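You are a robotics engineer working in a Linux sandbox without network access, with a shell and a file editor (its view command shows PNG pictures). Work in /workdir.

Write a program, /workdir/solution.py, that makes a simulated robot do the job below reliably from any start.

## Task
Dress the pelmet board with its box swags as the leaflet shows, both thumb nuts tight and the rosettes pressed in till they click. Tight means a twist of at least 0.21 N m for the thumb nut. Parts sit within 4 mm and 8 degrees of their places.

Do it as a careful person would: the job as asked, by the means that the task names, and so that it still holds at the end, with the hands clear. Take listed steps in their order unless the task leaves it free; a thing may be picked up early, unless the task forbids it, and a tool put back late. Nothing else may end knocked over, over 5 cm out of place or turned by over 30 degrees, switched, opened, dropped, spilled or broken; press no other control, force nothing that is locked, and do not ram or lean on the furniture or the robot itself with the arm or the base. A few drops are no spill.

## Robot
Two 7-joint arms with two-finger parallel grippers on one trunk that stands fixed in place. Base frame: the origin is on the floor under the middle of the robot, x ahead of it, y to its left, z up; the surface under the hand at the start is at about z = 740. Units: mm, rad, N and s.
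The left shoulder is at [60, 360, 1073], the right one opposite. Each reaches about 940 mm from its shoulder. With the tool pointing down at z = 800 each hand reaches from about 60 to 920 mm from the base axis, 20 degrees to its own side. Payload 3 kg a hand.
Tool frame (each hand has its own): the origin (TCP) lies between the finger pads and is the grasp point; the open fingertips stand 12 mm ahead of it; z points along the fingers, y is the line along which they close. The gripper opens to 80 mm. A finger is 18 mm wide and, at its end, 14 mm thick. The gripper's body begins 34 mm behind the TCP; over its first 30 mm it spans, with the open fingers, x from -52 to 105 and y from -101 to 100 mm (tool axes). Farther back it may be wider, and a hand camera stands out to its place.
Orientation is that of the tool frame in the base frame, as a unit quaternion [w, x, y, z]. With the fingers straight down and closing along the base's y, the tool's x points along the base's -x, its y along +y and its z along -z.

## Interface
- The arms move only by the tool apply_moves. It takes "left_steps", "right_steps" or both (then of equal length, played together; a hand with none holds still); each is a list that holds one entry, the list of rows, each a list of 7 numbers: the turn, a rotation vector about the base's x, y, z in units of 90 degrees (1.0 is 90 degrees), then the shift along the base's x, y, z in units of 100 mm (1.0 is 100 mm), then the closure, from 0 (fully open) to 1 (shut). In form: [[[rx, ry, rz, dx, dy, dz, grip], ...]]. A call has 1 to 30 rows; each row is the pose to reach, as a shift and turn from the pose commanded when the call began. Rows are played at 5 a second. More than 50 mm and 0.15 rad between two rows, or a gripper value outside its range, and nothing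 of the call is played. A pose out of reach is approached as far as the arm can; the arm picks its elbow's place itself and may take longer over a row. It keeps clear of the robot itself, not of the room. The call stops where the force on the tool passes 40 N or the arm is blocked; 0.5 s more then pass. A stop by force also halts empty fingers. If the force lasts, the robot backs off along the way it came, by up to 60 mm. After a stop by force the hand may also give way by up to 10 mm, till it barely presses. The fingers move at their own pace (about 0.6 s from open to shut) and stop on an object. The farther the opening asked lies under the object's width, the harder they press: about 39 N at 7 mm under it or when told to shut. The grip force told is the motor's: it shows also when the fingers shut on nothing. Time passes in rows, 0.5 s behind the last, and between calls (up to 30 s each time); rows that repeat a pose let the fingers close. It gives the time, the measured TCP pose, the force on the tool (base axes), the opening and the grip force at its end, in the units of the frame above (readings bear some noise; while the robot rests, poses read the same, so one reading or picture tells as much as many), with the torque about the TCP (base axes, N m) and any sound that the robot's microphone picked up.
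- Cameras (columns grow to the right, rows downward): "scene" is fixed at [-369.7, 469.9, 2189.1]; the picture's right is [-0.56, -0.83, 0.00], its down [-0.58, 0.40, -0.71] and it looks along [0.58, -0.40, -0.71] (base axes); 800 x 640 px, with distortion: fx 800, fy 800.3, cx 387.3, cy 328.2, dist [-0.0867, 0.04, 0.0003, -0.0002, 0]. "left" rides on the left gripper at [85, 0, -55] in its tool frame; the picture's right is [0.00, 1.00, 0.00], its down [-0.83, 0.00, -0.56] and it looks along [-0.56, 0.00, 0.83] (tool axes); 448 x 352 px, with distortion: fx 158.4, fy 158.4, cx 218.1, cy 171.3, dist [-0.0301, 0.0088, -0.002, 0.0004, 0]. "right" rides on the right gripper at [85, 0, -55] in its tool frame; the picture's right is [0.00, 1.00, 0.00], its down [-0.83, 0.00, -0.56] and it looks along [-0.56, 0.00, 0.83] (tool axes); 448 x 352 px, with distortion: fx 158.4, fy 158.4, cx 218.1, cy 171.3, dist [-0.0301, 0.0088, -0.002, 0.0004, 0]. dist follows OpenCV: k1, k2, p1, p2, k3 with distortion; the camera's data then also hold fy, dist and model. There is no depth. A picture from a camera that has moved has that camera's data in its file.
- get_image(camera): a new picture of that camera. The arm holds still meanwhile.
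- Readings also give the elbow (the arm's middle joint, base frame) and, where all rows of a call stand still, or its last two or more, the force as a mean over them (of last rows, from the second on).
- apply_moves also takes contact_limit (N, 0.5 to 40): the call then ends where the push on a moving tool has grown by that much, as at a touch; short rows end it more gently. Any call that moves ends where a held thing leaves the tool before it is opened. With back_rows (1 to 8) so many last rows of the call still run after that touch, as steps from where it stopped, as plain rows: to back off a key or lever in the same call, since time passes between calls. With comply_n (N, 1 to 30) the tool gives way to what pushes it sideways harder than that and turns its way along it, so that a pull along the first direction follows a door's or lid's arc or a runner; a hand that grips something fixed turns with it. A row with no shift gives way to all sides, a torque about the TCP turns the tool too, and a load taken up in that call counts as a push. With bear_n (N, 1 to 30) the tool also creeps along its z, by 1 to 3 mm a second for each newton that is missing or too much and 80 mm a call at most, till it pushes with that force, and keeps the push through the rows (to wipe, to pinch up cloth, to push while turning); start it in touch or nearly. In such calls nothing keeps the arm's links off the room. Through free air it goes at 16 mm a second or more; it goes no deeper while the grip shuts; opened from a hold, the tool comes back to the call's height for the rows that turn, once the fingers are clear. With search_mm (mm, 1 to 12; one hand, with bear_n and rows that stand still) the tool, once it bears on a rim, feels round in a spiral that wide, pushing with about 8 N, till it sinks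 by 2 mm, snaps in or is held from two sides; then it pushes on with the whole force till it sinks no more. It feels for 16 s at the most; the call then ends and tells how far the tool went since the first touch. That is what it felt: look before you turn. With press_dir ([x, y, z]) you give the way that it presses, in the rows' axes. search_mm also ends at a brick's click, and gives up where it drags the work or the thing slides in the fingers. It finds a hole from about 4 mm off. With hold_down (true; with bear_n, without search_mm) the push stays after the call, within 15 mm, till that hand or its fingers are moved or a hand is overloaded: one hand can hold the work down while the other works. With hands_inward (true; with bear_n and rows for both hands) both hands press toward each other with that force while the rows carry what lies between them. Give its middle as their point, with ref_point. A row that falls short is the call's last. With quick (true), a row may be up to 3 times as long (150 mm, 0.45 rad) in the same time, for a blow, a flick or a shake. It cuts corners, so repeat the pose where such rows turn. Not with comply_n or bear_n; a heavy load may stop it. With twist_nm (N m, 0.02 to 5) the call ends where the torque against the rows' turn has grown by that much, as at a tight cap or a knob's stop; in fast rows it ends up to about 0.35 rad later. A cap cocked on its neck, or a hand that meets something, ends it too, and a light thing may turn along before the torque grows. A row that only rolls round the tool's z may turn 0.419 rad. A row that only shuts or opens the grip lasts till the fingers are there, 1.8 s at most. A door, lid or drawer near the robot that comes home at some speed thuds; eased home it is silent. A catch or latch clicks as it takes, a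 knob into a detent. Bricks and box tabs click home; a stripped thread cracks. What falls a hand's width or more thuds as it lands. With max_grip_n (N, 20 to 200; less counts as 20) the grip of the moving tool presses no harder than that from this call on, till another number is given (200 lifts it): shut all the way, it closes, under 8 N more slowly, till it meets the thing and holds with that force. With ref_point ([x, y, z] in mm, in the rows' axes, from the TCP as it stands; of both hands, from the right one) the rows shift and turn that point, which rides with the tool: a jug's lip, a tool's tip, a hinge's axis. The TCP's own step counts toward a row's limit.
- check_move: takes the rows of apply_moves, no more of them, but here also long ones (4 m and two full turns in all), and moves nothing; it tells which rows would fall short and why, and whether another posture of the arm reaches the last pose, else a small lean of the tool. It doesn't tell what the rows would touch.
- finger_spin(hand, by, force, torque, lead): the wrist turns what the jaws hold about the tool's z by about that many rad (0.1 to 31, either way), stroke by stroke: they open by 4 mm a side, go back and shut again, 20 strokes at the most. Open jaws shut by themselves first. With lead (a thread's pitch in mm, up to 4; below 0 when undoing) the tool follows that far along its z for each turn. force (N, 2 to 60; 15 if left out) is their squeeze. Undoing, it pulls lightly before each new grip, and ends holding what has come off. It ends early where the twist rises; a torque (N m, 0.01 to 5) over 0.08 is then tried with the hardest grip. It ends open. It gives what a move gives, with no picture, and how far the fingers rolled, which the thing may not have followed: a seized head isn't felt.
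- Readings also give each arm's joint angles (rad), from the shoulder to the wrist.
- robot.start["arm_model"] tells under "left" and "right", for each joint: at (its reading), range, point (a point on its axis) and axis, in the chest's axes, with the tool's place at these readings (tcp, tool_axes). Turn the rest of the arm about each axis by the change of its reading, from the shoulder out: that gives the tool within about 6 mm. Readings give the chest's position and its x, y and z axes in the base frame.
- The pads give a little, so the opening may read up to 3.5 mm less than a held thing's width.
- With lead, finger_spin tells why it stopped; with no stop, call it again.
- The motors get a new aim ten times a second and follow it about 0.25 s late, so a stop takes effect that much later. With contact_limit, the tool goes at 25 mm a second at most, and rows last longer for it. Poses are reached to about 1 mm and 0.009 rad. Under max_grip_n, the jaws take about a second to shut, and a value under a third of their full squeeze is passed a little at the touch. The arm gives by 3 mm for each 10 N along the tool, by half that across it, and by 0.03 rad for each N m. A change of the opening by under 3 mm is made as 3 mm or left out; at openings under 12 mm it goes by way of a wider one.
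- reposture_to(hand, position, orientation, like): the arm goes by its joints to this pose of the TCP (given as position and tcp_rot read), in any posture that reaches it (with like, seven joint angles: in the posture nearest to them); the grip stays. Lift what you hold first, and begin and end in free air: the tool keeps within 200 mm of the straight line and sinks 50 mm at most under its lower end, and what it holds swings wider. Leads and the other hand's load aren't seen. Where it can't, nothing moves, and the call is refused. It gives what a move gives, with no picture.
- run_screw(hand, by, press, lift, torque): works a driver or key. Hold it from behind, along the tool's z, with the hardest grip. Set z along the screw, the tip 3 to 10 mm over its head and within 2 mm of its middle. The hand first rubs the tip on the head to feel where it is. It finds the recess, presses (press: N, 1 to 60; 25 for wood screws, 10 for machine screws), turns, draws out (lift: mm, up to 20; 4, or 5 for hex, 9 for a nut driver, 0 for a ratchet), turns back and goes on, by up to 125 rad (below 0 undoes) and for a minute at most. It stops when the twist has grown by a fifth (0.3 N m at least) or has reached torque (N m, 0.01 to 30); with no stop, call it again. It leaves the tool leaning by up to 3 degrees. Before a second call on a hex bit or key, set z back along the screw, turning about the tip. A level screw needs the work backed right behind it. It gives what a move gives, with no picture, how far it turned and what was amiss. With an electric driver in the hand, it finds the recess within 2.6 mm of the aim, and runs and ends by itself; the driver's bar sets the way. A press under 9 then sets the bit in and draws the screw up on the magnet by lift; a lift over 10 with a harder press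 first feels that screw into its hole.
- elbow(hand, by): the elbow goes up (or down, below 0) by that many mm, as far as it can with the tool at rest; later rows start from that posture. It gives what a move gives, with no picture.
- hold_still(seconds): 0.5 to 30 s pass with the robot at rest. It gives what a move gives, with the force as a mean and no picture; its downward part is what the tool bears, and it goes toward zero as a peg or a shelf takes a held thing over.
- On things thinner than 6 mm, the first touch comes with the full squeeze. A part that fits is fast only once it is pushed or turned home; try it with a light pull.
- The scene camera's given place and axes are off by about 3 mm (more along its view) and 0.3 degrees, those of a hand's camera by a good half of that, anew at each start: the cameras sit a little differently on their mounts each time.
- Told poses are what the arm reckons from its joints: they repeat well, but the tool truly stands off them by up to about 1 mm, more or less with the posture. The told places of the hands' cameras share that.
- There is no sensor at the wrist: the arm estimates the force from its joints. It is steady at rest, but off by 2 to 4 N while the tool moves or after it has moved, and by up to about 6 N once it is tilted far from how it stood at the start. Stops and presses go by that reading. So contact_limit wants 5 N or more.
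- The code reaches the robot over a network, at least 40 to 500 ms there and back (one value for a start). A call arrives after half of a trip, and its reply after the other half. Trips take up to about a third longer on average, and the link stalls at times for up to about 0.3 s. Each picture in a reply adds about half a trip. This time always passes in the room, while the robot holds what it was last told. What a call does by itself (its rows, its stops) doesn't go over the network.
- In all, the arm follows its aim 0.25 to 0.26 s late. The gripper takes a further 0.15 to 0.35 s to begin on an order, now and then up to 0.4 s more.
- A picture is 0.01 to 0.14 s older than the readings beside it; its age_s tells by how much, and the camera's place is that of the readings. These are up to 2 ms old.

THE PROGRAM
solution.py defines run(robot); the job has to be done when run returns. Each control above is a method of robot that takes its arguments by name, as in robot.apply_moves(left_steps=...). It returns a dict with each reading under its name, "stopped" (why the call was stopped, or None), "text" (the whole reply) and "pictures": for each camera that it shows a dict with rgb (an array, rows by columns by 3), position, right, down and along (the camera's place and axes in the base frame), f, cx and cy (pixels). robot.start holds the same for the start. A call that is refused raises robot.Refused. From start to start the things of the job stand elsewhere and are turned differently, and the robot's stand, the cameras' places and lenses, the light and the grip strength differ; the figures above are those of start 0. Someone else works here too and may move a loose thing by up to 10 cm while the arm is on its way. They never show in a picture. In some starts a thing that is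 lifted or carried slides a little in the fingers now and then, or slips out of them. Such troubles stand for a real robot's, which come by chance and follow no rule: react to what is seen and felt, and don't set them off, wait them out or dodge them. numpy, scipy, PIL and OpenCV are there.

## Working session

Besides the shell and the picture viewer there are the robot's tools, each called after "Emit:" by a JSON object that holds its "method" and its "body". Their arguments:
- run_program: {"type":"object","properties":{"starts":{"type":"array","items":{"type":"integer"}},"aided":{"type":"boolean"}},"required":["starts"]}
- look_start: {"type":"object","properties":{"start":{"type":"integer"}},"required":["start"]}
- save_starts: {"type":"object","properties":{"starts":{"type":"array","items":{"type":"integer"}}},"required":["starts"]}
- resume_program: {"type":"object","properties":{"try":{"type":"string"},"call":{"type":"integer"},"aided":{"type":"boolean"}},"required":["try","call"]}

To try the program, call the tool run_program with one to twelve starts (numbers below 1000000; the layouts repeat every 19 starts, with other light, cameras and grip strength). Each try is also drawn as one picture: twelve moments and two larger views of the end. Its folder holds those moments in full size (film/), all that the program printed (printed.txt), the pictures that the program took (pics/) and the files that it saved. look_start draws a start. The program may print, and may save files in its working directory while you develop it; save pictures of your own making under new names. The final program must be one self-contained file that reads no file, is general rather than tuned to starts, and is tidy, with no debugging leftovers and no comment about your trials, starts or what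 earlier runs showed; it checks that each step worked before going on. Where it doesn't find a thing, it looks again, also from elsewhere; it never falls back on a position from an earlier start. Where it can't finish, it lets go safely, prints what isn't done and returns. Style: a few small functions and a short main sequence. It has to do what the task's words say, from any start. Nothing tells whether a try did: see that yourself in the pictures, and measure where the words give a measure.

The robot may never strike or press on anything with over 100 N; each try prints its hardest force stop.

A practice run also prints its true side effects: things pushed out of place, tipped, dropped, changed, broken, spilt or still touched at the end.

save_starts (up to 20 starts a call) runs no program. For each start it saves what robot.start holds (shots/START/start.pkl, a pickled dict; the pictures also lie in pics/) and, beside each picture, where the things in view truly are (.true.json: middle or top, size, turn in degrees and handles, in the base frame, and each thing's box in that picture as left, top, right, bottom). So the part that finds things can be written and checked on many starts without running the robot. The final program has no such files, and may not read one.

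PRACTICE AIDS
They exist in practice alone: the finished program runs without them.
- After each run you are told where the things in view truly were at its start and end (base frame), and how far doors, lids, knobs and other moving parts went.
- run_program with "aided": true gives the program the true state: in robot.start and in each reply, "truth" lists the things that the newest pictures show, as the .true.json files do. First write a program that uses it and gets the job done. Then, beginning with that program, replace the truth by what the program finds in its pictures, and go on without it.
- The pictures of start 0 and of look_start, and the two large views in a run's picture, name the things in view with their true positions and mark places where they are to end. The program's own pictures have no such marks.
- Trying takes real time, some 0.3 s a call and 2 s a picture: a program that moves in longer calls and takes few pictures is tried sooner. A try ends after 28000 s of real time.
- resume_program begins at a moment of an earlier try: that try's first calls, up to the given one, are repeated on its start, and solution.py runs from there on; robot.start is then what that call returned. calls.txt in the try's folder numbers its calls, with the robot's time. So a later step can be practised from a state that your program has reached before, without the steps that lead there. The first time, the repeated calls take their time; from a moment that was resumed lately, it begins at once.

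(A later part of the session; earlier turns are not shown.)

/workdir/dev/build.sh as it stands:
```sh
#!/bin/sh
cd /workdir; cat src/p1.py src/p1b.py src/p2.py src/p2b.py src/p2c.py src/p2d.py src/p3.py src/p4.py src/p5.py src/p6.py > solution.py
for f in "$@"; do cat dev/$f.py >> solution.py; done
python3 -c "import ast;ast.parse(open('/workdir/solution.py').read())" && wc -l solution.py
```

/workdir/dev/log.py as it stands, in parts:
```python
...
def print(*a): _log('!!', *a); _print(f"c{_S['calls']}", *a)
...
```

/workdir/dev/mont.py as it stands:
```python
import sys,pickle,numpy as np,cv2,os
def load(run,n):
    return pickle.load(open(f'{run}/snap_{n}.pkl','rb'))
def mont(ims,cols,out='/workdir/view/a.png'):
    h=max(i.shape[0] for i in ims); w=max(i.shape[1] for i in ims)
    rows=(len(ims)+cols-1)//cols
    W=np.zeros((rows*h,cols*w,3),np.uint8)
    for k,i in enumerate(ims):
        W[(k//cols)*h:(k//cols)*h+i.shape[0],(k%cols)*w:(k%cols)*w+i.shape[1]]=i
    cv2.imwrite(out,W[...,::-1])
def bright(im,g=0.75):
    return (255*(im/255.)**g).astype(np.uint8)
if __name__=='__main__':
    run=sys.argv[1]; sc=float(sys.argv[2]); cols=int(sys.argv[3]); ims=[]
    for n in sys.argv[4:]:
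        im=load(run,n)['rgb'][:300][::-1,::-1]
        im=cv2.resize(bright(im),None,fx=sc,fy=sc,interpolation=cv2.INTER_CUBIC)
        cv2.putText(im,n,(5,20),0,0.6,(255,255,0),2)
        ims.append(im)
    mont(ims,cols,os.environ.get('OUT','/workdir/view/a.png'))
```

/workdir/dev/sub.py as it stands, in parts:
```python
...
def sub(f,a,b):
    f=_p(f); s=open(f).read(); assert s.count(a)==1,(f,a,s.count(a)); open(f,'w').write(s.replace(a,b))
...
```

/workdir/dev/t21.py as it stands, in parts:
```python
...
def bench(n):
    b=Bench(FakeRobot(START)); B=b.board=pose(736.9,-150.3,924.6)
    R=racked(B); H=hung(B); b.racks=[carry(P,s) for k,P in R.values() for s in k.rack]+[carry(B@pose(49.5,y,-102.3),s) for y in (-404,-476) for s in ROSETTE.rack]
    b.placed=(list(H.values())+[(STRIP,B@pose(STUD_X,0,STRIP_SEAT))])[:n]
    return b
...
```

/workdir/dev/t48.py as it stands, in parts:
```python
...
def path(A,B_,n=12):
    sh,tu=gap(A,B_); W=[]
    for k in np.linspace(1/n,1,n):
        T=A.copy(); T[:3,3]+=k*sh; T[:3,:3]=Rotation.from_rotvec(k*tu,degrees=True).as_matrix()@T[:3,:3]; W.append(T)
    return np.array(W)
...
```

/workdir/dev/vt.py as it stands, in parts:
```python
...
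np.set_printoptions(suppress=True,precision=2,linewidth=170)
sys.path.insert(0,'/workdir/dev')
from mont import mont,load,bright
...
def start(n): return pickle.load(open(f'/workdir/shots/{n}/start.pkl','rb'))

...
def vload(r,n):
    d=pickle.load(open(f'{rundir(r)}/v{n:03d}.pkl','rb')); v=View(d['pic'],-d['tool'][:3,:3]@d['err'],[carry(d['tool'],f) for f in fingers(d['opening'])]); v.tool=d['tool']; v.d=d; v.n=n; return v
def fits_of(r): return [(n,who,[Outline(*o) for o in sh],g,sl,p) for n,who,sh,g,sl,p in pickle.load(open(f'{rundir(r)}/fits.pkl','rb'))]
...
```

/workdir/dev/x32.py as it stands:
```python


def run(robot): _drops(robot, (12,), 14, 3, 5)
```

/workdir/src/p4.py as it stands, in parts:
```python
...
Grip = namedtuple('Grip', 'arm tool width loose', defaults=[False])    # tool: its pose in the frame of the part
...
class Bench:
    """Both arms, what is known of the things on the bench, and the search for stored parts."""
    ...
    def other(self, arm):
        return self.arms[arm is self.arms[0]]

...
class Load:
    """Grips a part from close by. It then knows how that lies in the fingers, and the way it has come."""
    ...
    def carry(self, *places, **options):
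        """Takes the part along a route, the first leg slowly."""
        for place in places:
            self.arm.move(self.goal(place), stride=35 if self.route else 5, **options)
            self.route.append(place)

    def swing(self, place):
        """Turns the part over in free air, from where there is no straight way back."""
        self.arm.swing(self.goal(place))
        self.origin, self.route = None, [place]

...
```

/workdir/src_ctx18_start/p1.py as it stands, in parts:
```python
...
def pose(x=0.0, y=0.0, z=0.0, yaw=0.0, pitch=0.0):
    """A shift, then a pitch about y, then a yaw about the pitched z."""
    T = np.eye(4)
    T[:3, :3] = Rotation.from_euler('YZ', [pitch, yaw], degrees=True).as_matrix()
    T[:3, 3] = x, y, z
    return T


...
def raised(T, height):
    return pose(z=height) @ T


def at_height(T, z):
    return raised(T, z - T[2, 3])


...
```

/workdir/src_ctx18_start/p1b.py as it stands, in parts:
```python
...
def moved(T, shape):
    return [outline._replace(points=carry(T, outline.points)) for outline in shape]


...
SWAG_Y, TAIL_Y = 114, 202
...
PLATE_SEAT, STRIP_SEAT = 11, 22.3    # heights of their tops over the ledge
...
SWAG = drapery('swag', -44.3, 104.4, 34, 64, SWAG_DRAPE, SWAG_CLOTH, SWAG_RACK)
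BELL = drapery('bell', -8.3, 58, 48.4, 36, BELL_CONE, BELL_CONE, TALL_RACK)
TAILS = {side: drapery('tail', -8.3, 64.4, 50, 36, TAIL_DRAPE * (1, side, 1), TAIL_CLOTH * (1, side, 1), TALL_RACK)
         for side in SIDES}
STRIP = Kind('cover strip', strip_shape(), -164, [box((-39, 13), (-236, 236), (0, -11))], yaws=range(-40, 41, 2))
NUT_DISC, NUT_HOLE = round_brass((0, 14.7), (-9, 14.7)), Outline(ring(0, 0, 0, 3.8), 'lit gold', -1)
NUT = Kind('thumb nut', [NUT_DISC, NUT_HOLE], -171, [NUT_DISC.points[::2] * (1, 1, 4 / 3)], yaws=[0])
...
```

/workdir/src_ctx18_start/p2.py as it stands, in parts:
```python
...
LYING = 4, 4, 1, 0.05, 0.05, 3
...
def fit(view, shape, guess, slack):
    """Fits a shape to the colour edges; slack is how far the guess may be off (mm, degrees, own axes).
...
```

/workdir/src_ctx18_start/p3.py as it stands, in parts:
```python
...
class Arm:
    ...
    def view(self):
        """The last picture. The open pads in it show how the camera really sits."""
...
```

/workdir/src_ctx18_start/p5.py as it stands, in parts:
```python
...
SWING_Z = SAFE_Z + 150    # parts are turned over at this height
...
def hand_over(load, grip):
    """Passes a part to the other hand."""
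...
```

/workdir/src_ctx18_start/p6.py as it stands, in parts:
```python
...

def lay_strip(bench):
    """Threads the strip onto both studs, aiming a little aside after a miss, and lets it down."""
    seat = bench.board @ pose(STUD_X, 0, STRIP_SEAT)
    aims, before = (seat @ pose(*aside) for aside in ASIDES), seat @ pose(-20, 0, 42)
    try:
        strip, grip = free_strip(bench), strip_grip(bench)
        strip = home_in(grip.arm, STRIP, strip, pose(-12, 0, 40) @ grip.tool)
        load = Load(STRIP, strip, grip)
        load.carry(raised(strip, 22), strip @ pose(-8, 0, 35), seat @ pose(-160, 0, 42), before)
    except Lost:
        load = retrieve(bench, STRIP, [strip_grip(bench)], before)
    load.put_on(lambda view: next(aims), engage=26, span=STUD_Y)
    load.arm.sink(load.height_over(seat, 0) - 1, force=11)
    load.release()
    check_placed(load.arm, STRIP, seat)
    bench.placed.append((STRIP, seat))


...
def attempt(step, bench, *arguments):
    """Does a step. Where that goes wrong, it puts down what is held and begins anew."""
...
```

```bash
cd /workdir; cat dev/sub.py; python3 - <<'EOF'
import sys; sys.path.insert(0,'/workdir/dev')
from sub import sub
sub('p1b',"""NUT_DISC, NUT_HOLE =""","""UPTURNED_STRIP = STRIP._replace(shape=moved(pose(-26, yaw=180), STRIP.shape))
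NUT_DISC, NUT_HOLE =""")
sub('p6','''def lay_strip(bench):
''','''def roll_over(bench, load):
    """Passes an upturned strip to the other hand, which takes it by an edge, and takes it back by its top."""
    grip, origin, way_up = load.grip, load.origin, load.route[:]
    over = at_height(way_up[-1], SWING_Z)
    load.carry(over)
    load.held = load.held @ pose(-26, 0, -11.2, pitch=180)
    load.grip = grip._replace(tool=inv(load.held))
    edge = pose(-23, -70 * grip.arm.side, -5.6, pitch=90, yaw=-90 * grip.arm.side)
    load = hand_over(hand_over(load, Grip(bench.other(grip.arm), edge, 40, loose=True)), grip)
    load.swing(over)
    load.carry(way_up[-1])
    load.origin, load.route = origin, way_up
    return load


def lay_strip(bench):
''')
sub('p6','''        load = Load(STRIP, strip, grip)
        load.carry(raised(strip, 22), strip @ pose(-8, 0, 35), seat @ pose(-160, 0, 42), before)
''','''        view = grip.arm.view()
        lying = max(STRIP, UPTURNED_STRIP, key=lambda kind: fit(view, kind.shape, strip, LYING).shares.sum())
        load = Load(STRIP, strip, grip)
        load.carry(raised(strip, 22), strip @ pose(-8, 0, 35), seat @ pose(-160, 0, 42))
        if lying is UPTURNED_STRIP:
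            load = roll_over(bench, load)
        load.carry(before)
''')
EOF
cat > dev/t71.py <<'EOF'
from vt import *
import json
res=[]
for f in sorted(glob.glob('/workdir/runs/08[0-3]_start*/fits.pkl')):
    r=f.split('/')[-2]
    for n,who,sh,g,sl,p in fits_of(r):
        if who=='home_in' and len(sh)==5 and abs(np.ptp(sh[0].points[:,1])-472.6)<1:
            v=vload(r,n)
            if abs(v.tool[:3,0]@p[:3,1])<0.9: continue
            a,b=[fit(v,k.shape,p,LYING).shares for k in (STRIP,UPTURNED_STRIP)]
            res.append(a.sum()-b.sum())
print(len(res),np.sort(res)[:8],np.median(res))
EOF
cd dev; python3 t71.py
```

```text
def _p(f): return '/workdir/' + (f if '.' in f else f'src/{f}.py')
def sub(f,a,b):
    f=_p(f); s=open(f).read(); assert s.count(a)==1,(f,a,s.count(a)); open(f,'w').write(s.replace(a,b))
def between(f,a,b,new):
    f=_p(f); s=open(f).read(); assert s.count(a)==1,(f,a,s.count(a)); i=s.index(a); k=s.index(b,i) if b else len(s); open(f,'w').write(s[:i]+new+s[k:])
50 [0.32 0.35 0.4  0.55 0.6  0.65 0.65 0.7 ] 0.95
```

```bash
cd /workdir; cat > dev/x35.py <<'EOF'


def _resumed(robot, board):
    for name in ('left', 'right'):
        if name not in robot.start['pictures']:
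            robot.start['pictures'][name] = robot.get_image(camera=name)['pictures'][name]
    bench = Bench(robot)
    bench.board = board
    for arm in bench.arms:
        arm.closure = max(1 - arm.opening / 80, 0.0) if arm.opening < 79 else 0.0
    bench.placed = [(kind, board @ pose(0, y, PLATE_SEAT)) for kind, y in ((SWAG, SWAG_Y), (SWAG, -SWAG_Y), (BELL, 0), (TAILS[1], TAIL_Y), (TAILS[-1], -TAIL_Y))]
    return bench
EOF
cat > dev/x36.py <<'EOF'


def run(robot):
    bench = _resumed(robot, pose(737, -150, 924.6))
    attempt(lay_strip, bench)
EOF
dev/build.sh log x35 x36
```

```text
1722 solution.py
```

Emit:
{"method": "resume_program", "body": {"try": "086_start286", "call": 497, "aided": true}}

```text
start 286: the program ran to its end; ended at 1279 s after 73 calls; force stops 0; side effects: none; picture: runs/087_start286/film.png
truly, at the start (base frame, mm): sample swag middle [587.0, 235.0, 815.0], turned -90.0 degrees; sample swag middle [587.0, -535.0, 815.0], turned -90.0 degrees; pleated tail middle [733.0, 160.0, 832.0], turned -90.0 degrees; pleated tail middle [733.0, -460.0, 832.0], turned -90.0 degrees; fabric bell middle [732.0, 260.0, 858.0], turned -90.0 degrees; cover strip middle [665.0, -131.0, 756.0], turned -95.0 degrees; thumb nut middle [560.0, -51.0, 747.0], turned -120.0 degrees; gold rosette middle [760.0, -554.0, 814.0], turned -90.0 degrees; thumb nut middle [583.0, -154.0, 747.0], turned -87.0 degrees; gold rosette middle [760.0, -626.0, 814.0], turned -90.0 degrees
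truly, at the end (base frame, mm): sample swag middle [726.0, -36.0, 870.0], turned -90.0 degrees; sample swag middle [726.0, -265.0, 870.0], turned -90.0 degrees; pleated tail middle [723.0, 52.0, 851.0], turned -90.0 degrees; pleated tail middle [723.0, -352.0, 851.0], turned -90.0 degrees; fabric bell middle [722.0, -149.0, 877.0], turned -90.0 degrees; cover strip middle [750.0, -149.0, 943.0], turned -90.0 degrees; thumb nut middle [543.0, 27.0, 747.0], turned -104.0 degrees; gold rosette middle [760.0, -554.0, 814.0], turned -90.0 degrees; thumb nut middle [542.0, -299.0, 747.0], turned -82.0 degrees; gold rosette middle [760.0, -626.0, 814.0], turned -90.0 degrees; pelmet leaflet middle [1069.0, -150.0, 973.0], turned -90.0 degrees
```

```bash
cd /workdir; cut -c1-190 runs/087_start286/log.txt | grep -v search | tail -42
```

```text
  c7 v4 <lambda> at [-123.93   11.44 -163.67   -0.01   -0.     -1.16] moved [ 0.03 -3.3   0.02 -0.   -0.   -0.  ] [1.   1.   0.25 0.   0.  ]
  c8 t1159 r open/apply_ [-152.    -45.9  -120.8     0.13    0.     88.87] F [-0.9, 1.6, -0.8] o 69.9   
  c10 t1164 r open/apply_ [-138.1   -45.6  -160.7     0.25    0.     89.03] F [-1.5, 0.0, 0.6] o 51.6   
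   TIGHT c11 carry/lay_strip 1 at [-138.  -46. -138.]
  c18 t1178 l open/apply_ [-336.1   710.1   257.9     0.11    0.     -0.11] F [-1.9, -2.5, -1.3] o 80.1   
  c22 t1188 l open/apply_ [-198.9   188.4   267.3   -44.43  -19.02   -8.03] F [-1.2, -1.1, -0.3] o 57.9   
  c24 t1193 l open/apply_ [-189.1   156.7   238.6   -44.56  -19.5    -7.68] F [-1.1, 0.0, -1.2] o 12.0   
  c25 t1194 r open/apply_ [ -65.    143.2   282.2    27.83   64.98 -157.27] F [-0.8, -2.9, 2.6] o 61.5   
  c26 t1196 r open/apply_ [ -65.    143.2   282.2    27.83   64.98 -157.27] F [-0.8, -3.1, 2.8] o 79.5   
      q c28 travel [-0.09 -0.2   0.11  1.89  0.53  1.19 -2.37] [-126.6 -119.8  350.5]
      q c29 travel [-0.24 -0.35 -0.    2.01  0.24  1.35 -1.42] [-207.6 -280.8  333. ]
      q c30 travel [-0.37 -0.52 -0.12  2.14 -0.06  1.51 -0.47] [-336.9 -409.8  318.8]
      TRUTH cover strip [ 604.   -1. 1175. -180.   48.] tool [ 538.31  -37.61 1191.79]
  c37 v5 REFIT centre [-129.  150.  252.] up [-0.66  0.34  0.66] TRUE [-133.  149.  250.] tilt 48 vs 48 moved [ 0.  0.  0. -0. -0.  0.]
  c39 t1224 r open/apply_ [-198.8   111.1   267.5    44.4   -18.66    7.68] F [-1.6, -2.4, 2.9] o 69.6   
  c41 t1229 r open/apply_ [-188.1   143.1   237.3    44.53  -19.14    7.8 ] F [-1.8, -2.9, 3.3] o 51.6   
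  c42 t1230 l open/apply_ [-65.7  157.4  283.4  -27.64  65.31 157.04] F [-0.2, -0.1, -0.9] o 48.9   
  c43 t1232 l open/apply_ [-65.7  157.4  283.4  -27.64  65.31 157.04] F [-0.2, -0.1, -0.9] o 80.1   
      q c45 travel [-0.09 -0.2   0.11  1.89  0.53  1.19 -2.37] [-129.1  416.3  351. ]
      q c46 travel [-0.17 -0.36 -0.06  2.02  0.21  1.35 -1.4 ] [-210.3  578.5  334.5]
      q c47 travel [-0.28 -0.52 -0.19  2.14 -0.1   1.52 -0.43] [-337.5  710.   318.4]
      drift [-0.18 -1.1  -0.66  0.2  -0.06 -0.19]
      TRUTH cover strip [ 732. -154.  984.  -90.    0.] tool [ 732.51 -210.43  993.16]
      TRUTH pelmet leaflet [1069. -150.  973.  -90.    0.] tool [ 732.51 -210.43  993.16]
  c53 v6 measure at  moved [ 0.94 -0.04 -0.4  -0.    0.32  0.37] [0.97 0.   0.15 0.   0.  ]
  c53 v6 measure at  moved [ 0.06 -0.04 -0.24  0.02 -3.15 -0.71] [0.59 0.   0.1  0.   0.  ]
  c53 v6 measure at  moved [-0.1  -0.01 -0.5   0.05  0.27  0.37] [1.   0.   0.95 0.   0.  ]
  c56 t1258 r sink/apply_ [ 14.6  -56.3   50.7    0.25  -0.38  90.4 ] F [1.5, 0.2, -0.9] o 51.6  row 10 (right hand): touch 
      TRUTH cover strip [ 751. -149.  967.  -90.    0.] tool [ 752.29 -205.85  975.59]
  c57 v7 measure at  moved [-0.07 -0.02 -0.12 -0.    0.   -0.01] [0.93 0.   0.95 0.   0.  ]
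      drift [-0.5  -1.2  -0.11  0.1  -0.09 -0.13]
      TRUTH cover strip [ 749. -149.  980.  -90.    0.] tool [ 751.   -205.19  989.3 ]
  c59 v8 measure at  moved [ 0.06  0.03  0.02 -0.    0.01 -0.  ] [0.97 0.   0.95 0.   0.  ]
  c67 t1271 r sink/apply_ [ 13.4  -56.1   44.8    0.51  -0.25  90.16] F [-0.1, 0.3, -0.3] o 51.6   
      TRUTH cover strip [ 750. -149.  961.  -90.    0.] tool [ 751.22 -206.15  969.7 ]
  c68 v9 measure at  moved [ 0.01  0.01  0.02  0.06 -0.03  0.01] [0.97 0.   1.   0.   0.  ]
  c69 t1276 r sink/apply_ [ 13.4  -56.2   27.4    0.25  -0.25  90.16] F [-0.4, -2.8, 1.5] o 51.6   
  c70 t1277 r open/apply_ [ 13.2  -55.7   25.7    0.25  -0.25  90.16] F [-0.7, -0.2, -0.1] o 61.5   
      TRUTH pleated tail [723.  52. 851. -90.   0.] tool [ 750.22 -205.82  995.93]
      TRUTH pleated tail [ 723. -352.  851.  -90.    0.] tool [ 750.22 -205.82  995.93]
      TRUTH cover strip [ 750. -149.  943.  -90.    0.] tool [ 750.22 -205.82  995.93]
  c72 v10 check_placed at [27.61  0.34 23.87  0.41 -0.02 -0.05] moved [ 0.31  0.34  1.57  0.41 -0.02 -0.05] [0.89 0.8  0.5  0.   0.  ]
```

View /workdir/runs/087_start286/film.png

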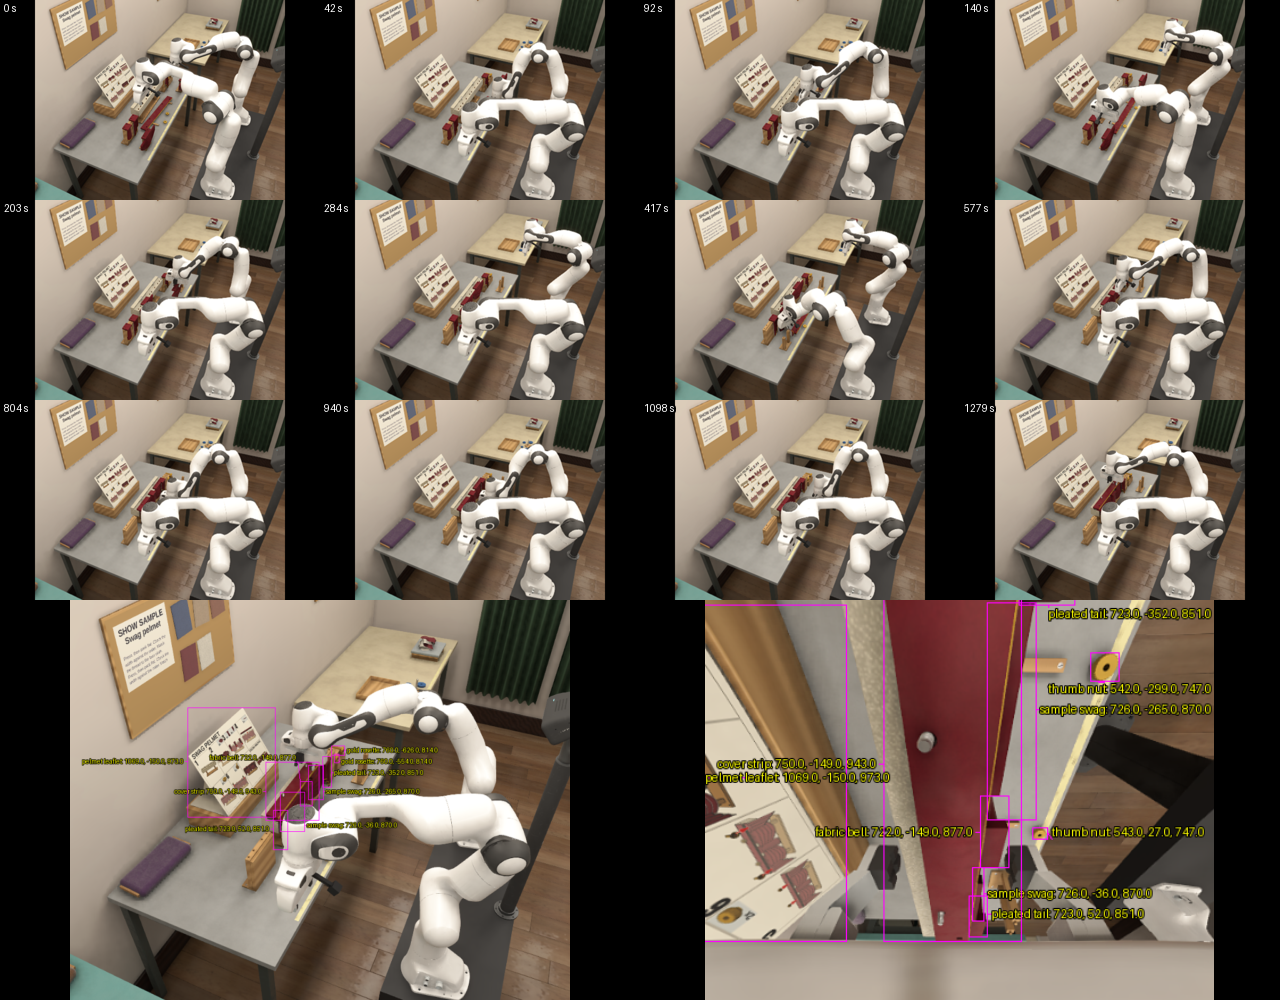

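```bash
cd /workdir; printf '\n\ndef run(robot): _drops(robot, (7,), 7, 3, 3)\n' > dev/x32.py; dev/build.sh log drop x29 x31 x32
```

```text
1794 solution.py
```

Emit:
{"method": "run_program", "body": {"starts": [0,1,2,3,4,5,6,15], "aided": true}}

```text
start 0: the program ran to its end; ended at 900 s after 375 calls; force stops 0; side effects: none; picture: runs/088_start0/film.png
truly, at the start (base frame, mm): sample swag middle [587.0, 235.0, 815.0], turned -90.0 degrees; sample swag middle [587.0, -535.0, 815.0], turned -90.0 degrees; pleated tail middle [733.0, 160.0, 832.0], turned -90.0 degrees; pleated tail middle [733.0, -460.0, 832.0], turned -90.0 degrees; fabric bell middle [732.0, 260.0, 858.0], turned -90.0 degrees; cover strip middle [647.0, -173.0, 756.0], turned -90.0 degrees; thumb nut middle [576.0, -149.0, 747.0], turned -62.0 degrees; gold rosette middle [760.0, -554.0, 814.0], turned -90.0 degrees; thumb nut middle [548.0, -91.0, 747.0], turned -84.0 degrees; gold rosette middle [760.0, -626.0, 814.0], turned -90.0 degrees
truly, at the end (base frame, mm): sample swag middle [727.0, -36.0, 870.0], turned -90.0 degrees; sample swag middle [727.0, -265.0, 870.0], turned -90.0 degrees; pleated tail middle [725.0, 51.0, 851.0], turned -91.0 degrees; pleated tail middle [724.0, -352.0, 851.0], turned -90.0 degrees; fabric bell middle [722.0, -150.0, 877.0], turned -90.0 degrees; cover strip middle [683.0, -222.0, 756.0], turned -92.0 degrees; thumb nut middle [543.0, -348.0, 747.0], turned -68.0 degrees; gold rosette middle [760.0, -554.0, 814.0], turned -90.0 degrees; thumb nut middle [542.0, -5.0, 747.0], turned -67.0 degrees; gold rosette middle [760.0, -626.0, 814.0], turned -90.0 degrees
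the cover strip: LOST after 1 drops

start 1: the program ran to its end; ended at 595 s after 298 calls; force stops 0; side effects: pm strip on the floor; picture: runs/088_start1/film.png
truly, at the start (base frame, mm): sample swag middle [587.0, 235.0, 815.0], turned -90.0 degrees; sample swag middle [587.0, -535.0, 815.0], turned -90.0 degrees; pleated tail middle [733.0, 160.0, 832.0], turned -90.0 degrees; pleated tail middle [733.0, -460.0, 832.0], turned -90.0 degrees; fabric bell middle [732.0, 260.0, 858.0], turned -90.0 degrees; cover strip middle [665.0, -131.0, 756.0], turned -95.0 degrees; thumb nut middle [560.0, -51.0, 747.0], turned -120.0 degrees; gold rosette middle [760.0, -554.0, 814.0], turned -90.0 degrees; thumb nut middle [583.0, -154.0, 747.0], turned -87.0 degrees; gold rosette middle [760.0, -626.0, 814.0], turned -90.0 degrees
truly, at the end (base frame, mm): sample swag middle [727.0, -37.0, 870.0], turned -90.0 degrees; sample swag middle [727.0, -265.0, 870.0], turned -90.0 degrees; pleated tail middle [724.0, 51.0, 851.0], turned -90.0 degrees; pleated tail middle [724.0, -352.0, 851.0], turned -90.0 degrees; fabric bell middle [723.0, -150.0, 877.0], turned -90.0 degrees; cover strip middle [365.0, -161.0, 26.0], turned -76.0 degrees; thumb nut middle [542.0, -6.0, 747.0], turned -111.0 degrees; gold rosette middle [760.0, -554.0, 814.0], turned -90.0 degrees; thumb nut middle [541.0, -256.0, 747.0], turned -87.0 degrees; gold rosette middle [760.0, -626.0, 814.0], turned -90.0 degrees
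the cover strip: LOST after 1 drops

start 2: the program ran to its end; ended at 558 s after 247 calls; force stops 0; side effects: none; picture: runs/088_start2/film.png
truly, at the start (base frame, mm): sample swag middle [587.0, 235.0, 815.0], turned -90.0 degrees; sample swag middle [587.0, -535.0, 815.0], turned -90.0 degrees; pleated tail middle [733.0, 160.0, 832.0], turned -90.0 degrees; pleated tail middle [733.0, -460.0, 832.0], turned -90.0 degrees; fabric bell middle [732.0, 260.0, 858.0], turned -90.0 degrees; cover strip middle [650.0, -170.0, 756.0], turned -90.0 degrees; thumb nut middle [586.0, -142.0, 747.0], turned -96.0 degrees; gold rosette middle [761.0, -554.0, 814.0], turned -90.0 degrees; thumb nut middle [573.0, -209.0, 747.0], turned -102.0 degrees; gold rosette middle [761.0, -626.0, 814.0], turned -90.0 degrees
truly, at the end (base frame, mm): sample swag middle [727.0, -35.0, 870.0], turned -90.0 degrees; sample swag middle [727.0, -264.0, 870.0], turned -90.0 degrees; pleated tail middle [724.0, 52.0, 851.0], turned -90.0 degrees; pleated tail middle [725.0, -352.0, 851.0], turned -90.0 degrees; fabric bell middle [723.0, -150.0, 877.0], turned -90.0 degrees; cover strip middle [706.0, -151.0, 943.0], turned -90.0 degrees; thumb nut middle [542.0, -46.0, 747.0], turned -96.0 degrees; gold rosette middle [761.0, -554.0, 814.0], turned -90.0 degrees; thumb nut middle [544.0, -294.0, 747.0], turned -114.0 degrees; gold rosette middle [761.0, -626.0, 814.0], turned -90.0 degrees
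the cover strip: LOST after 1 drops

start 3: the program ran to its end; ended at 1114 s after 426 calls; force stops 0; side effects: none; picture: runs/088_start3/film.png
truly, at the start (base frame, mm): sample swag middle [587.0, 235.0, 815.0], turned -90.0 degrees; sample swag middle [587.0, -535.0, 815.0], turned -90.0 degrees; pleated tail middle [733.0, 160.0, 832.0], turned -90.0 degrees; pleated tail middle [733.0, -460.0, 832.0], turned -90.0 degrees; fabric bell middle [732.0, 260.0, 858.0], turned -90.0 degrees; cover strip middle [657.0, -127.0, 756.0], turned -90.0 degrees; thumb nut middle [576.0, -159.0, 747.0], turned -100.0 degrees; gold rosette middle [760.0, -554.0, 814.0], turned -90.0 degrees; thumb nut middle [569.0, -102.0, 747.0], turned -119.0 degrees; gold rosette middle [760.0, -626.0, 814.0], turned -90.0 degrees
truly, at the end (base frame, mm): sample swag middle [727.0, -36.0, 870.0], turned -90.0 degrees; sample swag middle [727.0, -265.0, 870.0], turned -90.0 degrees; pleated tail middle [725.0, 51.0, 851.0], turned -90.0 degrees; pleated tail middle [725.0, -353.0, 851.0], turned -90.0 degrees; fabric bell middle [722.0, -150.0, 877.0], turned -90.0 degrees; cover strip middle [663.0, -145.0, 756.0], turned -91.0 degrees; thumb nut middle [541.0, -253.0, 747.0], turned -103.0 degrees; gold rosette middle [760.0, -554.0, 814.0], turned -90.0 degrees; thumb nut middle [544.0, -2.0, 747.0], turned -89.0 degrees; gold rosette middle [760.0, -626.0, 814.0], turned -90.0 degrees
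the cover strip: LOST after 1 drops

start 4: the program ran to its end; ended at 1053 s after 468 calls; force stops 0; side effects: none; picture: runs/088_start4/film.png
truly, at the start (base frame, mm): sample swag middle [587.0, 235.0, 815.0], turned -90.0 degrees; sample swag middle [587.0, -535.0, 815.0], turned -90.0 degrees; pleated tail middle [733.0, 160.0, 832.0], turned -90.0 degrees; pleated tail middle [733.0, -460.0, 832.0], turned -90.0 degrees; fabric bell middle [732.0, 260.0, 858.0], turned -90.0 degrees; cover strip middle [667.0, -142.0, 756.0], turned -99.0 degrees; thumb nut middle [555.0, -64.0, 747.0], turned -104.0 degrees; gold rosette middle [760.0, -554.0, 814.0], turned -90.0 degrees; thumb nut middle [551.0, -140.0, 747.0], turned -95.0 degrees; gold rosette middle [760.0, -626.0, 814.0], turned -90.0 degrees
truly, at the end (base frame, mm): sample swag middle [727.0, -36.0, 870.0], turned -90.0 degrees; sample swag middle [727.0, -265.0, 870.0], turned -90.0 degrees; pleated tail middle [724.0, 51.0, 851.0], turned -90.0 degrees; pleated tail middle [724.0, -352.0, 851.0], turned -90.0 degrees; fabric bell middle [723.0, -150.0, 877.0], turned -90.0 degrees; cover strip middle [67.0, -163.0, 52.0], turned 27.0 degrees; thumb nut middle [537.0, -18.0, 747.0], turned -106.0 degrees; gold rosette middle [760.0, -554.0, 814.0], turned -90.0 degrees; thumb nut middle [541.0, -267.0, 747.0], turned -96.0 degrees; gold rosette middle [760.0, -626.0, 814.0], turned -90.0 degrees
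the cover strip: LOST after 1 drops

start 5: the program ran to its end; ended at 839 s after 323 calls; force stops 0; side effects: none; picture: runs/088_start5/film.png
truly, at the start (base frame, mm): sample swag middle [587.0, 235.0, 815.0], turned -90.0 degrees; sample swag middle [587.0, -535.0, 815.0], turned -90.0 degrees; pleated tail middle [733.0, 160.0, 832.0], turned -90.0 degrees; pleated tail middle [733.0, -460.0, 832.0], turned -90.0 degrees; fabric bell middle [732.0, 260.0, 858.0], turned -90.0 degrees; cover strip middle [641.0, -157.0, 756.0], turned -87.0 degrees; thumb nut middle [552.0, -100.0, 747.0], turned -100.0 degrees; gold rosette middle [760.0, -554.0, 814.0], turned -90.0 degrees; thumb nut middle [552.0, -173.0, 747.0], turned -115.0 degrees; gold rosette middle [760.0, -626.0, 814.0], turned -90.0 degrees
truly, at the end (base frame, mm): sample swag middle [727.0, -36.0, 870.0], turned -90.0 degrees; sample swag middle [727.0, -265.0, 870.0], turned -90.0 degrees; pleated tail middle [725.0, 52.0, 851.0], turned -90.0 degrees; pleated tail middle [724.0, -353.0, 851.0], turned -90.0 degrees; fabric bell middle [722.0, -151.0, 877.0], turned -90.0 degrees; cover strip middle [634.0, -172.0, 759.0], turned -115.0 degrees; thumb nut middle [543.0, 30.0, 747.0], turned -103.0 degrees; gold rosette middle [760.0, -554.0, 814.0], turned -90.0 degrees; thumb nut middle [541.0, -282.0, 748.0], turned -112.0 degrees; gold rosette middle [760.0, -626.0, 814.0], turned -90.0 degrees
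the cover strip: LOST after 1 drops

start 6: the program ran to its end; ended at 496 s after 258 calls; force stops 0; side effects: none; picture: runs/088_start6/film.png
truly, at the start (base frame, mm): sample swag middle [587.0, 235.0, 815.0], turned -90.0 degrees; sample swag middle [587.0, -535.0, 815.0], turned -90.0 degrees; pleated tail middle [733.0, 160.0, 832.0], turned -90.0 degrees; pleated tail middle [733.0, -460.0, 832.0], turned -90.0 degrees; fabric bell middle [732.0, 260.0, 858.0], turned -90.0 degrees; cover strip middle [679.0, -151.0, 756.0], turned -88.0 degrees; thumb nut middle [558.0, -123.0, 747.0], turned -122.0 degrees; gold rosette middle [760.0, -554.0, 814.0], turned -90.0 degrees; thumb nut middle [561.0, -233.0, 747.0], turned -81.0 degrees; gold rosette middle [760.0, -626.0, 814.0], turned -90.0 degrees
truly, at the end (base frame, mm): sample swag middle [727.0, -36.0, 870.0], turned -90.0 degrees; sample swag middle [727.0, -265.0, 870.0], turned -90.0 degrees; pleated tail middle [725.0, 53.0, 851.0], turned -90.0 degrees; pleated tail middle [724.0, -352.0, 851.0], turned -90.0 degrees; fabric bell middle [723.0, -150.0, 877.0], turned -90.0 degrees; cover strip middle [568.0, -147.0, 755.0], turned -91.0 degrees; thumb nut middle [539.0, -24.0, 748.0], turned -121.0 degrees; gold rosette middle [760.0, -554.0, 814.0], turned -90.0 degrees; thumb nut middle [534.0, -274.0, 747.0], turned -74.0 degrees; gold rosette middle [760.0, -626.0, 814.0], turned -90.0 degrees
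the cover strip: LOST after 2 drops

start 15: the program ran to its end; ended at 615 s after 285 calls; force stops 0; side effects: none; picture: runs/088_start15/film.png
truly, at the start (base frame, mm): sample swag middle [581.0, -249.0, 815.0], turned -135.0 degrees; sample swag middle [37.0, -793.0, 815.0], turned -135.0 degrees; pleated tail middle [632.0, -405.0, 832.0], turned -135.0 degrees; pleated tail middle [193.0, -844.0, 832.0], turned -135.0 degrees; fabric bell middle [701.0, -334.0, 858.0], turned -135.0 degrees; cover strip middle [365.0, -569.0, 756.0], turned -137.0 degrees; thumb nut middle [324.0, -480.0, 747.0], turned -151.0 degrees; gold rosette middle [146.0, -930.0, 814.0], turned -135.0 degrees; thumb nut middle [244.0, -556.0, 747.0], turned -119.0 degrees; gold rosette middle [95.0, -980.0, 814.0], turned -135.0 degrees
truly, at the end (base frame, mm): sample swag middle [488.0, -540.0, 870.0], turned -135.0 degrees; sample swag middle [327.0, -701.0, 870.0], turned -135.0 degrees; pleated tail middle [549.0, -476.0, 851.0], turned -135.0 degrees; fabric bell middle [405.0, -618.0, 877.0], turned -135.0 degrees; cover strip middle [301.0, -503.0, 755.0], turned -135.0 degrees; thumb nut middle [372.0, -400.0, 750.0], turned -156.0 degrees; thumb nut middle [194.0, -576.0, 749.0], turned -113.0 degrees
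the cover strip: LOST after 1 drops
```

```bash
cd /workdir; for s in 0 1 2 3 4 5 6 15; do echo "=== $s"; sed -n '/AGAIN/,$p' runs/088_start$s/log.txt | grep "DROP\|!!\|PLAN\|TRUTH cover\|match" | sed 's/tool \[.*//; s/  */ /g' | cut -c1-150 | awk '/DROP/{p=1} p' | head -14; done
```

```text
=== 0
 DROP cover strip near [-49. 0. 65.] call 209
!! the held thing left the tool
 TRUTH cover strip [ 671. -157. 756. -88. 180.] 
 c232 match v[45, 46, 47, 48] q 0.87 centre [ -68. -8. -166.] up [-0.24 0. -0.97] TRUE [ -66. -6. -168.] tilt 180 vs 166 8s
 c243 match v[45, 46, 47, 48, 49, 50, 51] q 0.89 centre [ -65. -3. -171.] up [-0.03 0. -1. ] TRUE [ -66. -6. -168.] tilt 180 vs 178 15s
 PLAN [('rL', [-44.0, -233.0, -12.0], [0.0, -0.0, 1.0], 13)] down [-0.01 -0. -1. ] out [-80. 0. 23.] 15s
 c248 match v[50, 51, 52] RE centre [ -64. -6. -172.] up [-0.02 -0. -1. ] TRUE [ -66. -6. -168.] tilt 180 vs 179 moved [ 1. 4. 0. 0. 1. -1.]
!! the fingers missed the cover strip
 TRUTH cover strip [ 673. -166. 756. -89. 180.] 
 c292 match v[57, 58, 59, 60] q 0.87 centre [ -65. -16. -167.] up [-0.19 -0. -0.98] TRUE [ -64. -15. -168.] tilt 180 vs 169 8s
 c303 match v[57, 58, 59, 60, 61, 62, 63] q 0.89 centre [ -62. -15. -171.] up [-0.02 0.01 -1. ] TRUE [ -64. -15. -168.] tilt 180 vs 179 15s
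 PLAN [('rL', [-43.0, -226.0, -11.0], [0.1, 0.1, 1.0], 28)] down [ 0.06 -0.06 -1. ] out [-81. 1. 23.] 15s
 c308 match v[62, 63, 64] RE centre [ -62. -17. -171.] up [-0.02 -0.01 -1. ] TRUE [ -64. -15. -168.] tilt 180 vs 179 moved [ 0. 2. 0. 1. 0. -1.]
!! the fingers missed the cover strip
=== 1
 DROP cover strip near [-133. -0. 65.] call 203
!! the held thing left the tool
 TRUTH cover strip [ 365. -161. 26. -76. 90.] 
 c232 match v[47, 48, 49, 50] q 0.00 centre [194. 16. 60.] up [-0.49 -0.47 -0.74] TRUE [-372. -11. -898.] tilt 90 vs 138 7s
 c238 match v[47, 48, 49, 50, 51, 52, 53] q 0.00 centre [194. 16. 60.] up [-0.49 -0.47 -0.74] TRUE [-372. -11. -898.] tilt 90 vs 138 12s
!! the cover strip is not to be found on the bench
 c262 match v[58, 59, 60, 61] q 0.00 centre [ -8. 11. 212.] up [-0.41 -0.57 0.72] TRUE [-372. -11. -898.] tilt 90 vs 44 8s
 c268 match v[58, 59, 60, 61, 62, 63, 64] q 0.00 centre [ -8. 11. 212.] up [-0.41 -0.57 0.72] TRUE [-372. -11. -898.] tilt 90 vs 44 11s
!! the cover strip is not to be found on the bench
 c292 match v[69, 70, 71, 72] q 0.00 centre [ 188. -119. 50.] up [-0. 0. -1.] TRUE [-372. -11. -898.] tilt 90 vs 180 8s
 c298 match v[69, 70, 71, 72, 73, 74, 75] q 0.00 centre [ 188. -119. 50.] up [-0. -0.5 -0.87] TRUE [-372. -11. -898.] tilt 90 vs 150 12s
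!! the cover strip is not to be found on the bench
=== 2
 DROP cover strip near [ 7. 1. 64.] call 194
!! the held thing left the tool
 TRUTH cover strip [ 706. -151. 943. -90. 1.] 
 c217 match v[47, 48, 49, 50] q 0.18 centre [ -92. -138. 114.] up [-0.65 -0.43 0.63] TRUE [-31. -1. 18.] tilt 1 vs 51 9s
 c223 match v[47, 48, 49, 50, 51, 52, 53] q 0.31 centre [ 96. 105. -84.] up [ 0.74 -0.07 -0.67] TRUE [-31. -1. 18.] tilt 1 vs 132 15s
!! the cover strip lies out of reach
 c241 match v[58, 59, 60, 61] q 0.02 centre [-55. -26. 235.] up [ 0.2 -0.97 -0.12] TRUE [-31. -1. 18.] tilt 1 vs 97 9s
 c247 match v[58, 59, 60, 61, 62, 63, 64] q 0.32 centre [ 94. -100. -91.] up [-0.77 -0.1 -0.63] TRUE [-31. -1. 18.] tilt 1 vs 129 14s
!! the cover strip lies out of reach
=== 3
 DROP cover strip near [-76. -0. 64.] call 287
!! the held thing left the tool
 TRUTH cover strip [ 642. -153. 756. -90. 0.] 
!! stopped in row 6 (right hand): the held thing left the tool
 c319 match v[62, 63, 64, 65] q 0.85 centre [ -97. 3. -160.] up [-0.42 0.01 -0.91] TRUE [ -95. -2. -170.] tilt 0 vs 155 8s
 c330 match v[62, 63, 64, 65, 66, 67, 68] q 0.87 centre [ -95. 2. -164.] up [ 0.32 -0. -0.95] TRUE [ -95. -2. -170.] tilt 0 vs 161 15s
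 PLAN [('rL', [9.0, 49.0, -13.0], [-0.6, 0.0, 0.8], 17)] down [ 0.37 0.03 -0.93] out [-57. -46. 22.] 16s
 c336 match v[67, 68, 69] RE centre [ -95. -9. -164.] up [ 0.33 -0.01 -0.95] TRUE [ -95. -2. -170.] tilt 0 vs 161 moved [ 0. -11. 0. 0. 0. 0.]
!! the fingers missed the cover strip
 TRUTH cover strip [ 648. -153. 756. -92. 0.] 
 c359 match v[72, 73, 74, 75] q 0.86 centre [ -90. -7. -162.] up [ 0.42 0. -0.91] TRUE [ -89. -2. -170.] tilt 0 vs 155 8s
 c370 match v[72, 73, 74, 75, 76, 77, 78] q 0.88 centre [ -89. -2. -165.] up [-0.3 0. 0.95] TRUE [ -89. -2. -170.] tilt 0 vs 18 15s
 PLAN [('rL', [-32.0, -211.0, -5.0], [0.4, 0.1, -0.9], 62)] down [ 0.14 0.09 -0.99] out [-53. -2. 23.] 15s
 c376 match v[77, 78, 79] RE centre [ -88. -1. -165.] up [-0.29 -0.01 0.96] TRUE [ -89. -2. -170.] tilt 0 vs 17 moved [ 1. 2. -0. -0. -0. -1.]
=== 4
 DROP cover strip near [-132. -0. 64.] call 309
!! the held thing left the tool
 TRUTH cover strip [ 536. -154. 761. -90. 180.] 
 c340 match v[65, 66, 67, 68] q 0.93 centre [-202. -4. -168.] up [ 0.47 -0. 0.88] TRUE [-201. -4. -163.] tilt 180 vs 28 8s
 c351 match v[65, 66, 67, 68, 69, 70, 71] q 0.89 centre [-200. -5. -168.] up [-0.11 0.02 -0.99] TRUE [-201. -4. -163.] tilt 180 vs 174 16s
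 PLAN [('l', [-13.0, 226.0, -6.0], [0.0, -0.0, 1.0], 52), ('r', [-13.0, -60.0, 3.0], [0.0, 0.0, -1.0], 52)] down [ 0.11 0.02 -0.99] out [-2. -0. 23.] 
 c357 match v[70, 71, 72] RE centre [-199. -7. -169.] up [-0.09 0.01 -1. ] TRUE [-201. -4. -163.] tilt 180 vs 175 moved [-1. -3. 0. 1. 1. -1.]
 TRUTH cover strip [ 671. -163. 913. -85. 137.] 
!! the fingers missed the cover strip
 TRUTH cover strip [ 67. -163. 52. 27. 180.] 
 c418 match v[78, 79, 80, 81] q 0.00 centre [170. 93. -7.] up [ 0.06 0.45 -0.89] TRUE [-670. -14. -872.] tilt 180 vs 153 7s
 c430 match v[78, 79, 80, 81, 82, 83, 84] q 0.00 centre [170. 93. -7.] up [ 0.06 0.45 -0.89] TRUE [-670. -14. -872.] tilt 180 vs 153 11s
!! the cover strip is not to be found on the bench
 c456 match v[89, 90, 91, 92] q 0.00 centre [200. 48. -7.] up [ 0.79 0.39 -0.48] TRUE [-670. -14. -872.] tilt 180 vs 119 7s
=== 5
 DROP cover strip near [ 7. 0. 64.] call 210
!! the held thing left the tool
 TRUTH cover strip [ 663. -156. 757. -102. 180.] 
 c245 match v[52, 53, 54, 55] q 0.87 centre [ -75. -6. -164.] up [-0.24 0.02 0.97] TRUE [ -74. -5. -168.] tilt 180 vs 14 9s
 c256 match v[52, 53, 54, 55, 56, 57, 58] q 0.89 centre [ -72. -3. -167.] up [ 0.08 -0.02 1. ] TRUE [ -74. -5. -168.] tilt 180 vs 5 17s
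 PLAN [('rL', [-11.0, 222.0, 0.0], [-0.1, -0.3, -1.0], 51)] down [ 0.1 0.26 -0.96] out [-81. -2. 11.] 15s
 c262 match v[57, 58, 59] RE centre [ -72. -2. -168.] up [ 0.09 -0.06 0.99] TRUE [ -74. -5. -168.] tilt 180 vs 6 moved [-0. 0. -0. -2. -1. 3.]
!! the cover strip had to be drawn out of a corner
 TRUTH cover strip [ 634. -172. 759. -115. 175.] 
 c286 match v[62, 63, 64, 65] q 0.88 centre [-101. -16. -161.] up [-0.32 -0.02 -0.95] TRUE [-103. -22. -166.] tilt 175 vs 161 9s
 c297 match v[62, 63, 64, 65, 66, 67, 68] q 0.79 centre [ -81. 17. -168.] up [ 0.02 -0.02 1. ] TRUE [-103. -22. -166.] tilt 175 vs 2 18s
!! the cover strip lies out of reach
 c312 match v[71, 72, 73, 74] q 0.84 centre [-101. -21. -166.] up [-0.11 0.02 0.99] TRUE [-103. -22. -166.] tilt 175 vs 6 9s
 c323 match v[71, 72, 73, 74, 75, 76, 77] q 0.76 centre [-101. -21. -165.] up [-0.15 0.02 0.99] TRUE [-103. -22. -166.] tilt 175 vs 9 17s
=== 6
 DROP cover strip near [-76. -0. 64.] call 196
!! the held thing left the tool
 TRUTH cover strip [ 631. -159. 756. -98. 0.] 
 TRUTH cover strip [ 599. -158. 756. -90. 0.] 
 TRUTH cover strip [ 731. -151. 985. -90. 0.] 
 DROP cover strip near [-133. 1. 0.] call 234
!! the held thing left the tool
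 TRUTH cover strip [ 568. -147. 755. -91. 159.] 
!! the thumb nut lies out of reach
!! the thumb nut lies out of reach
=== 15
 DROP cover strip near [-134. 5. -64.] call 198
!! the held thing left the tool
 TRUTH cover strip [ 301. -503. 755. -135. 158.] 
 c233 match v[50, 51, 52, 53] q 0.88 centre [-168. 7. -169.] up [ 0.53 0. -0.85] TRUE [-168. 8. -169.] tilt 158 vs 148 8s
 c244 match v[50, 51, 52, 53, 54, 55, 56] q 0.89 centre [-168. 9. -170.] up [ 0.44 -0. -0.9 ] TRUE [-168. 8. -169.] tilt 158 vs 154 17s
!! the cover strip lies out of reach
 c274 match v[63, 64, 65, 66] q 0.87 centre [-169. 8. -170.] up [ 0.5 -0. -0.86] TRUE [-168. 8. -169.] tilt 158 vs 150 9s
 c285 match v[63, 64, 65, 66, 67, 68, 69] q 0.88 centre [-168. 10. -171.] up [-0.4 0. 0.92] TRUE [-168. 8. -169.] tilt 158 vs 24 16s
!! the cover strip lies out of reach
```

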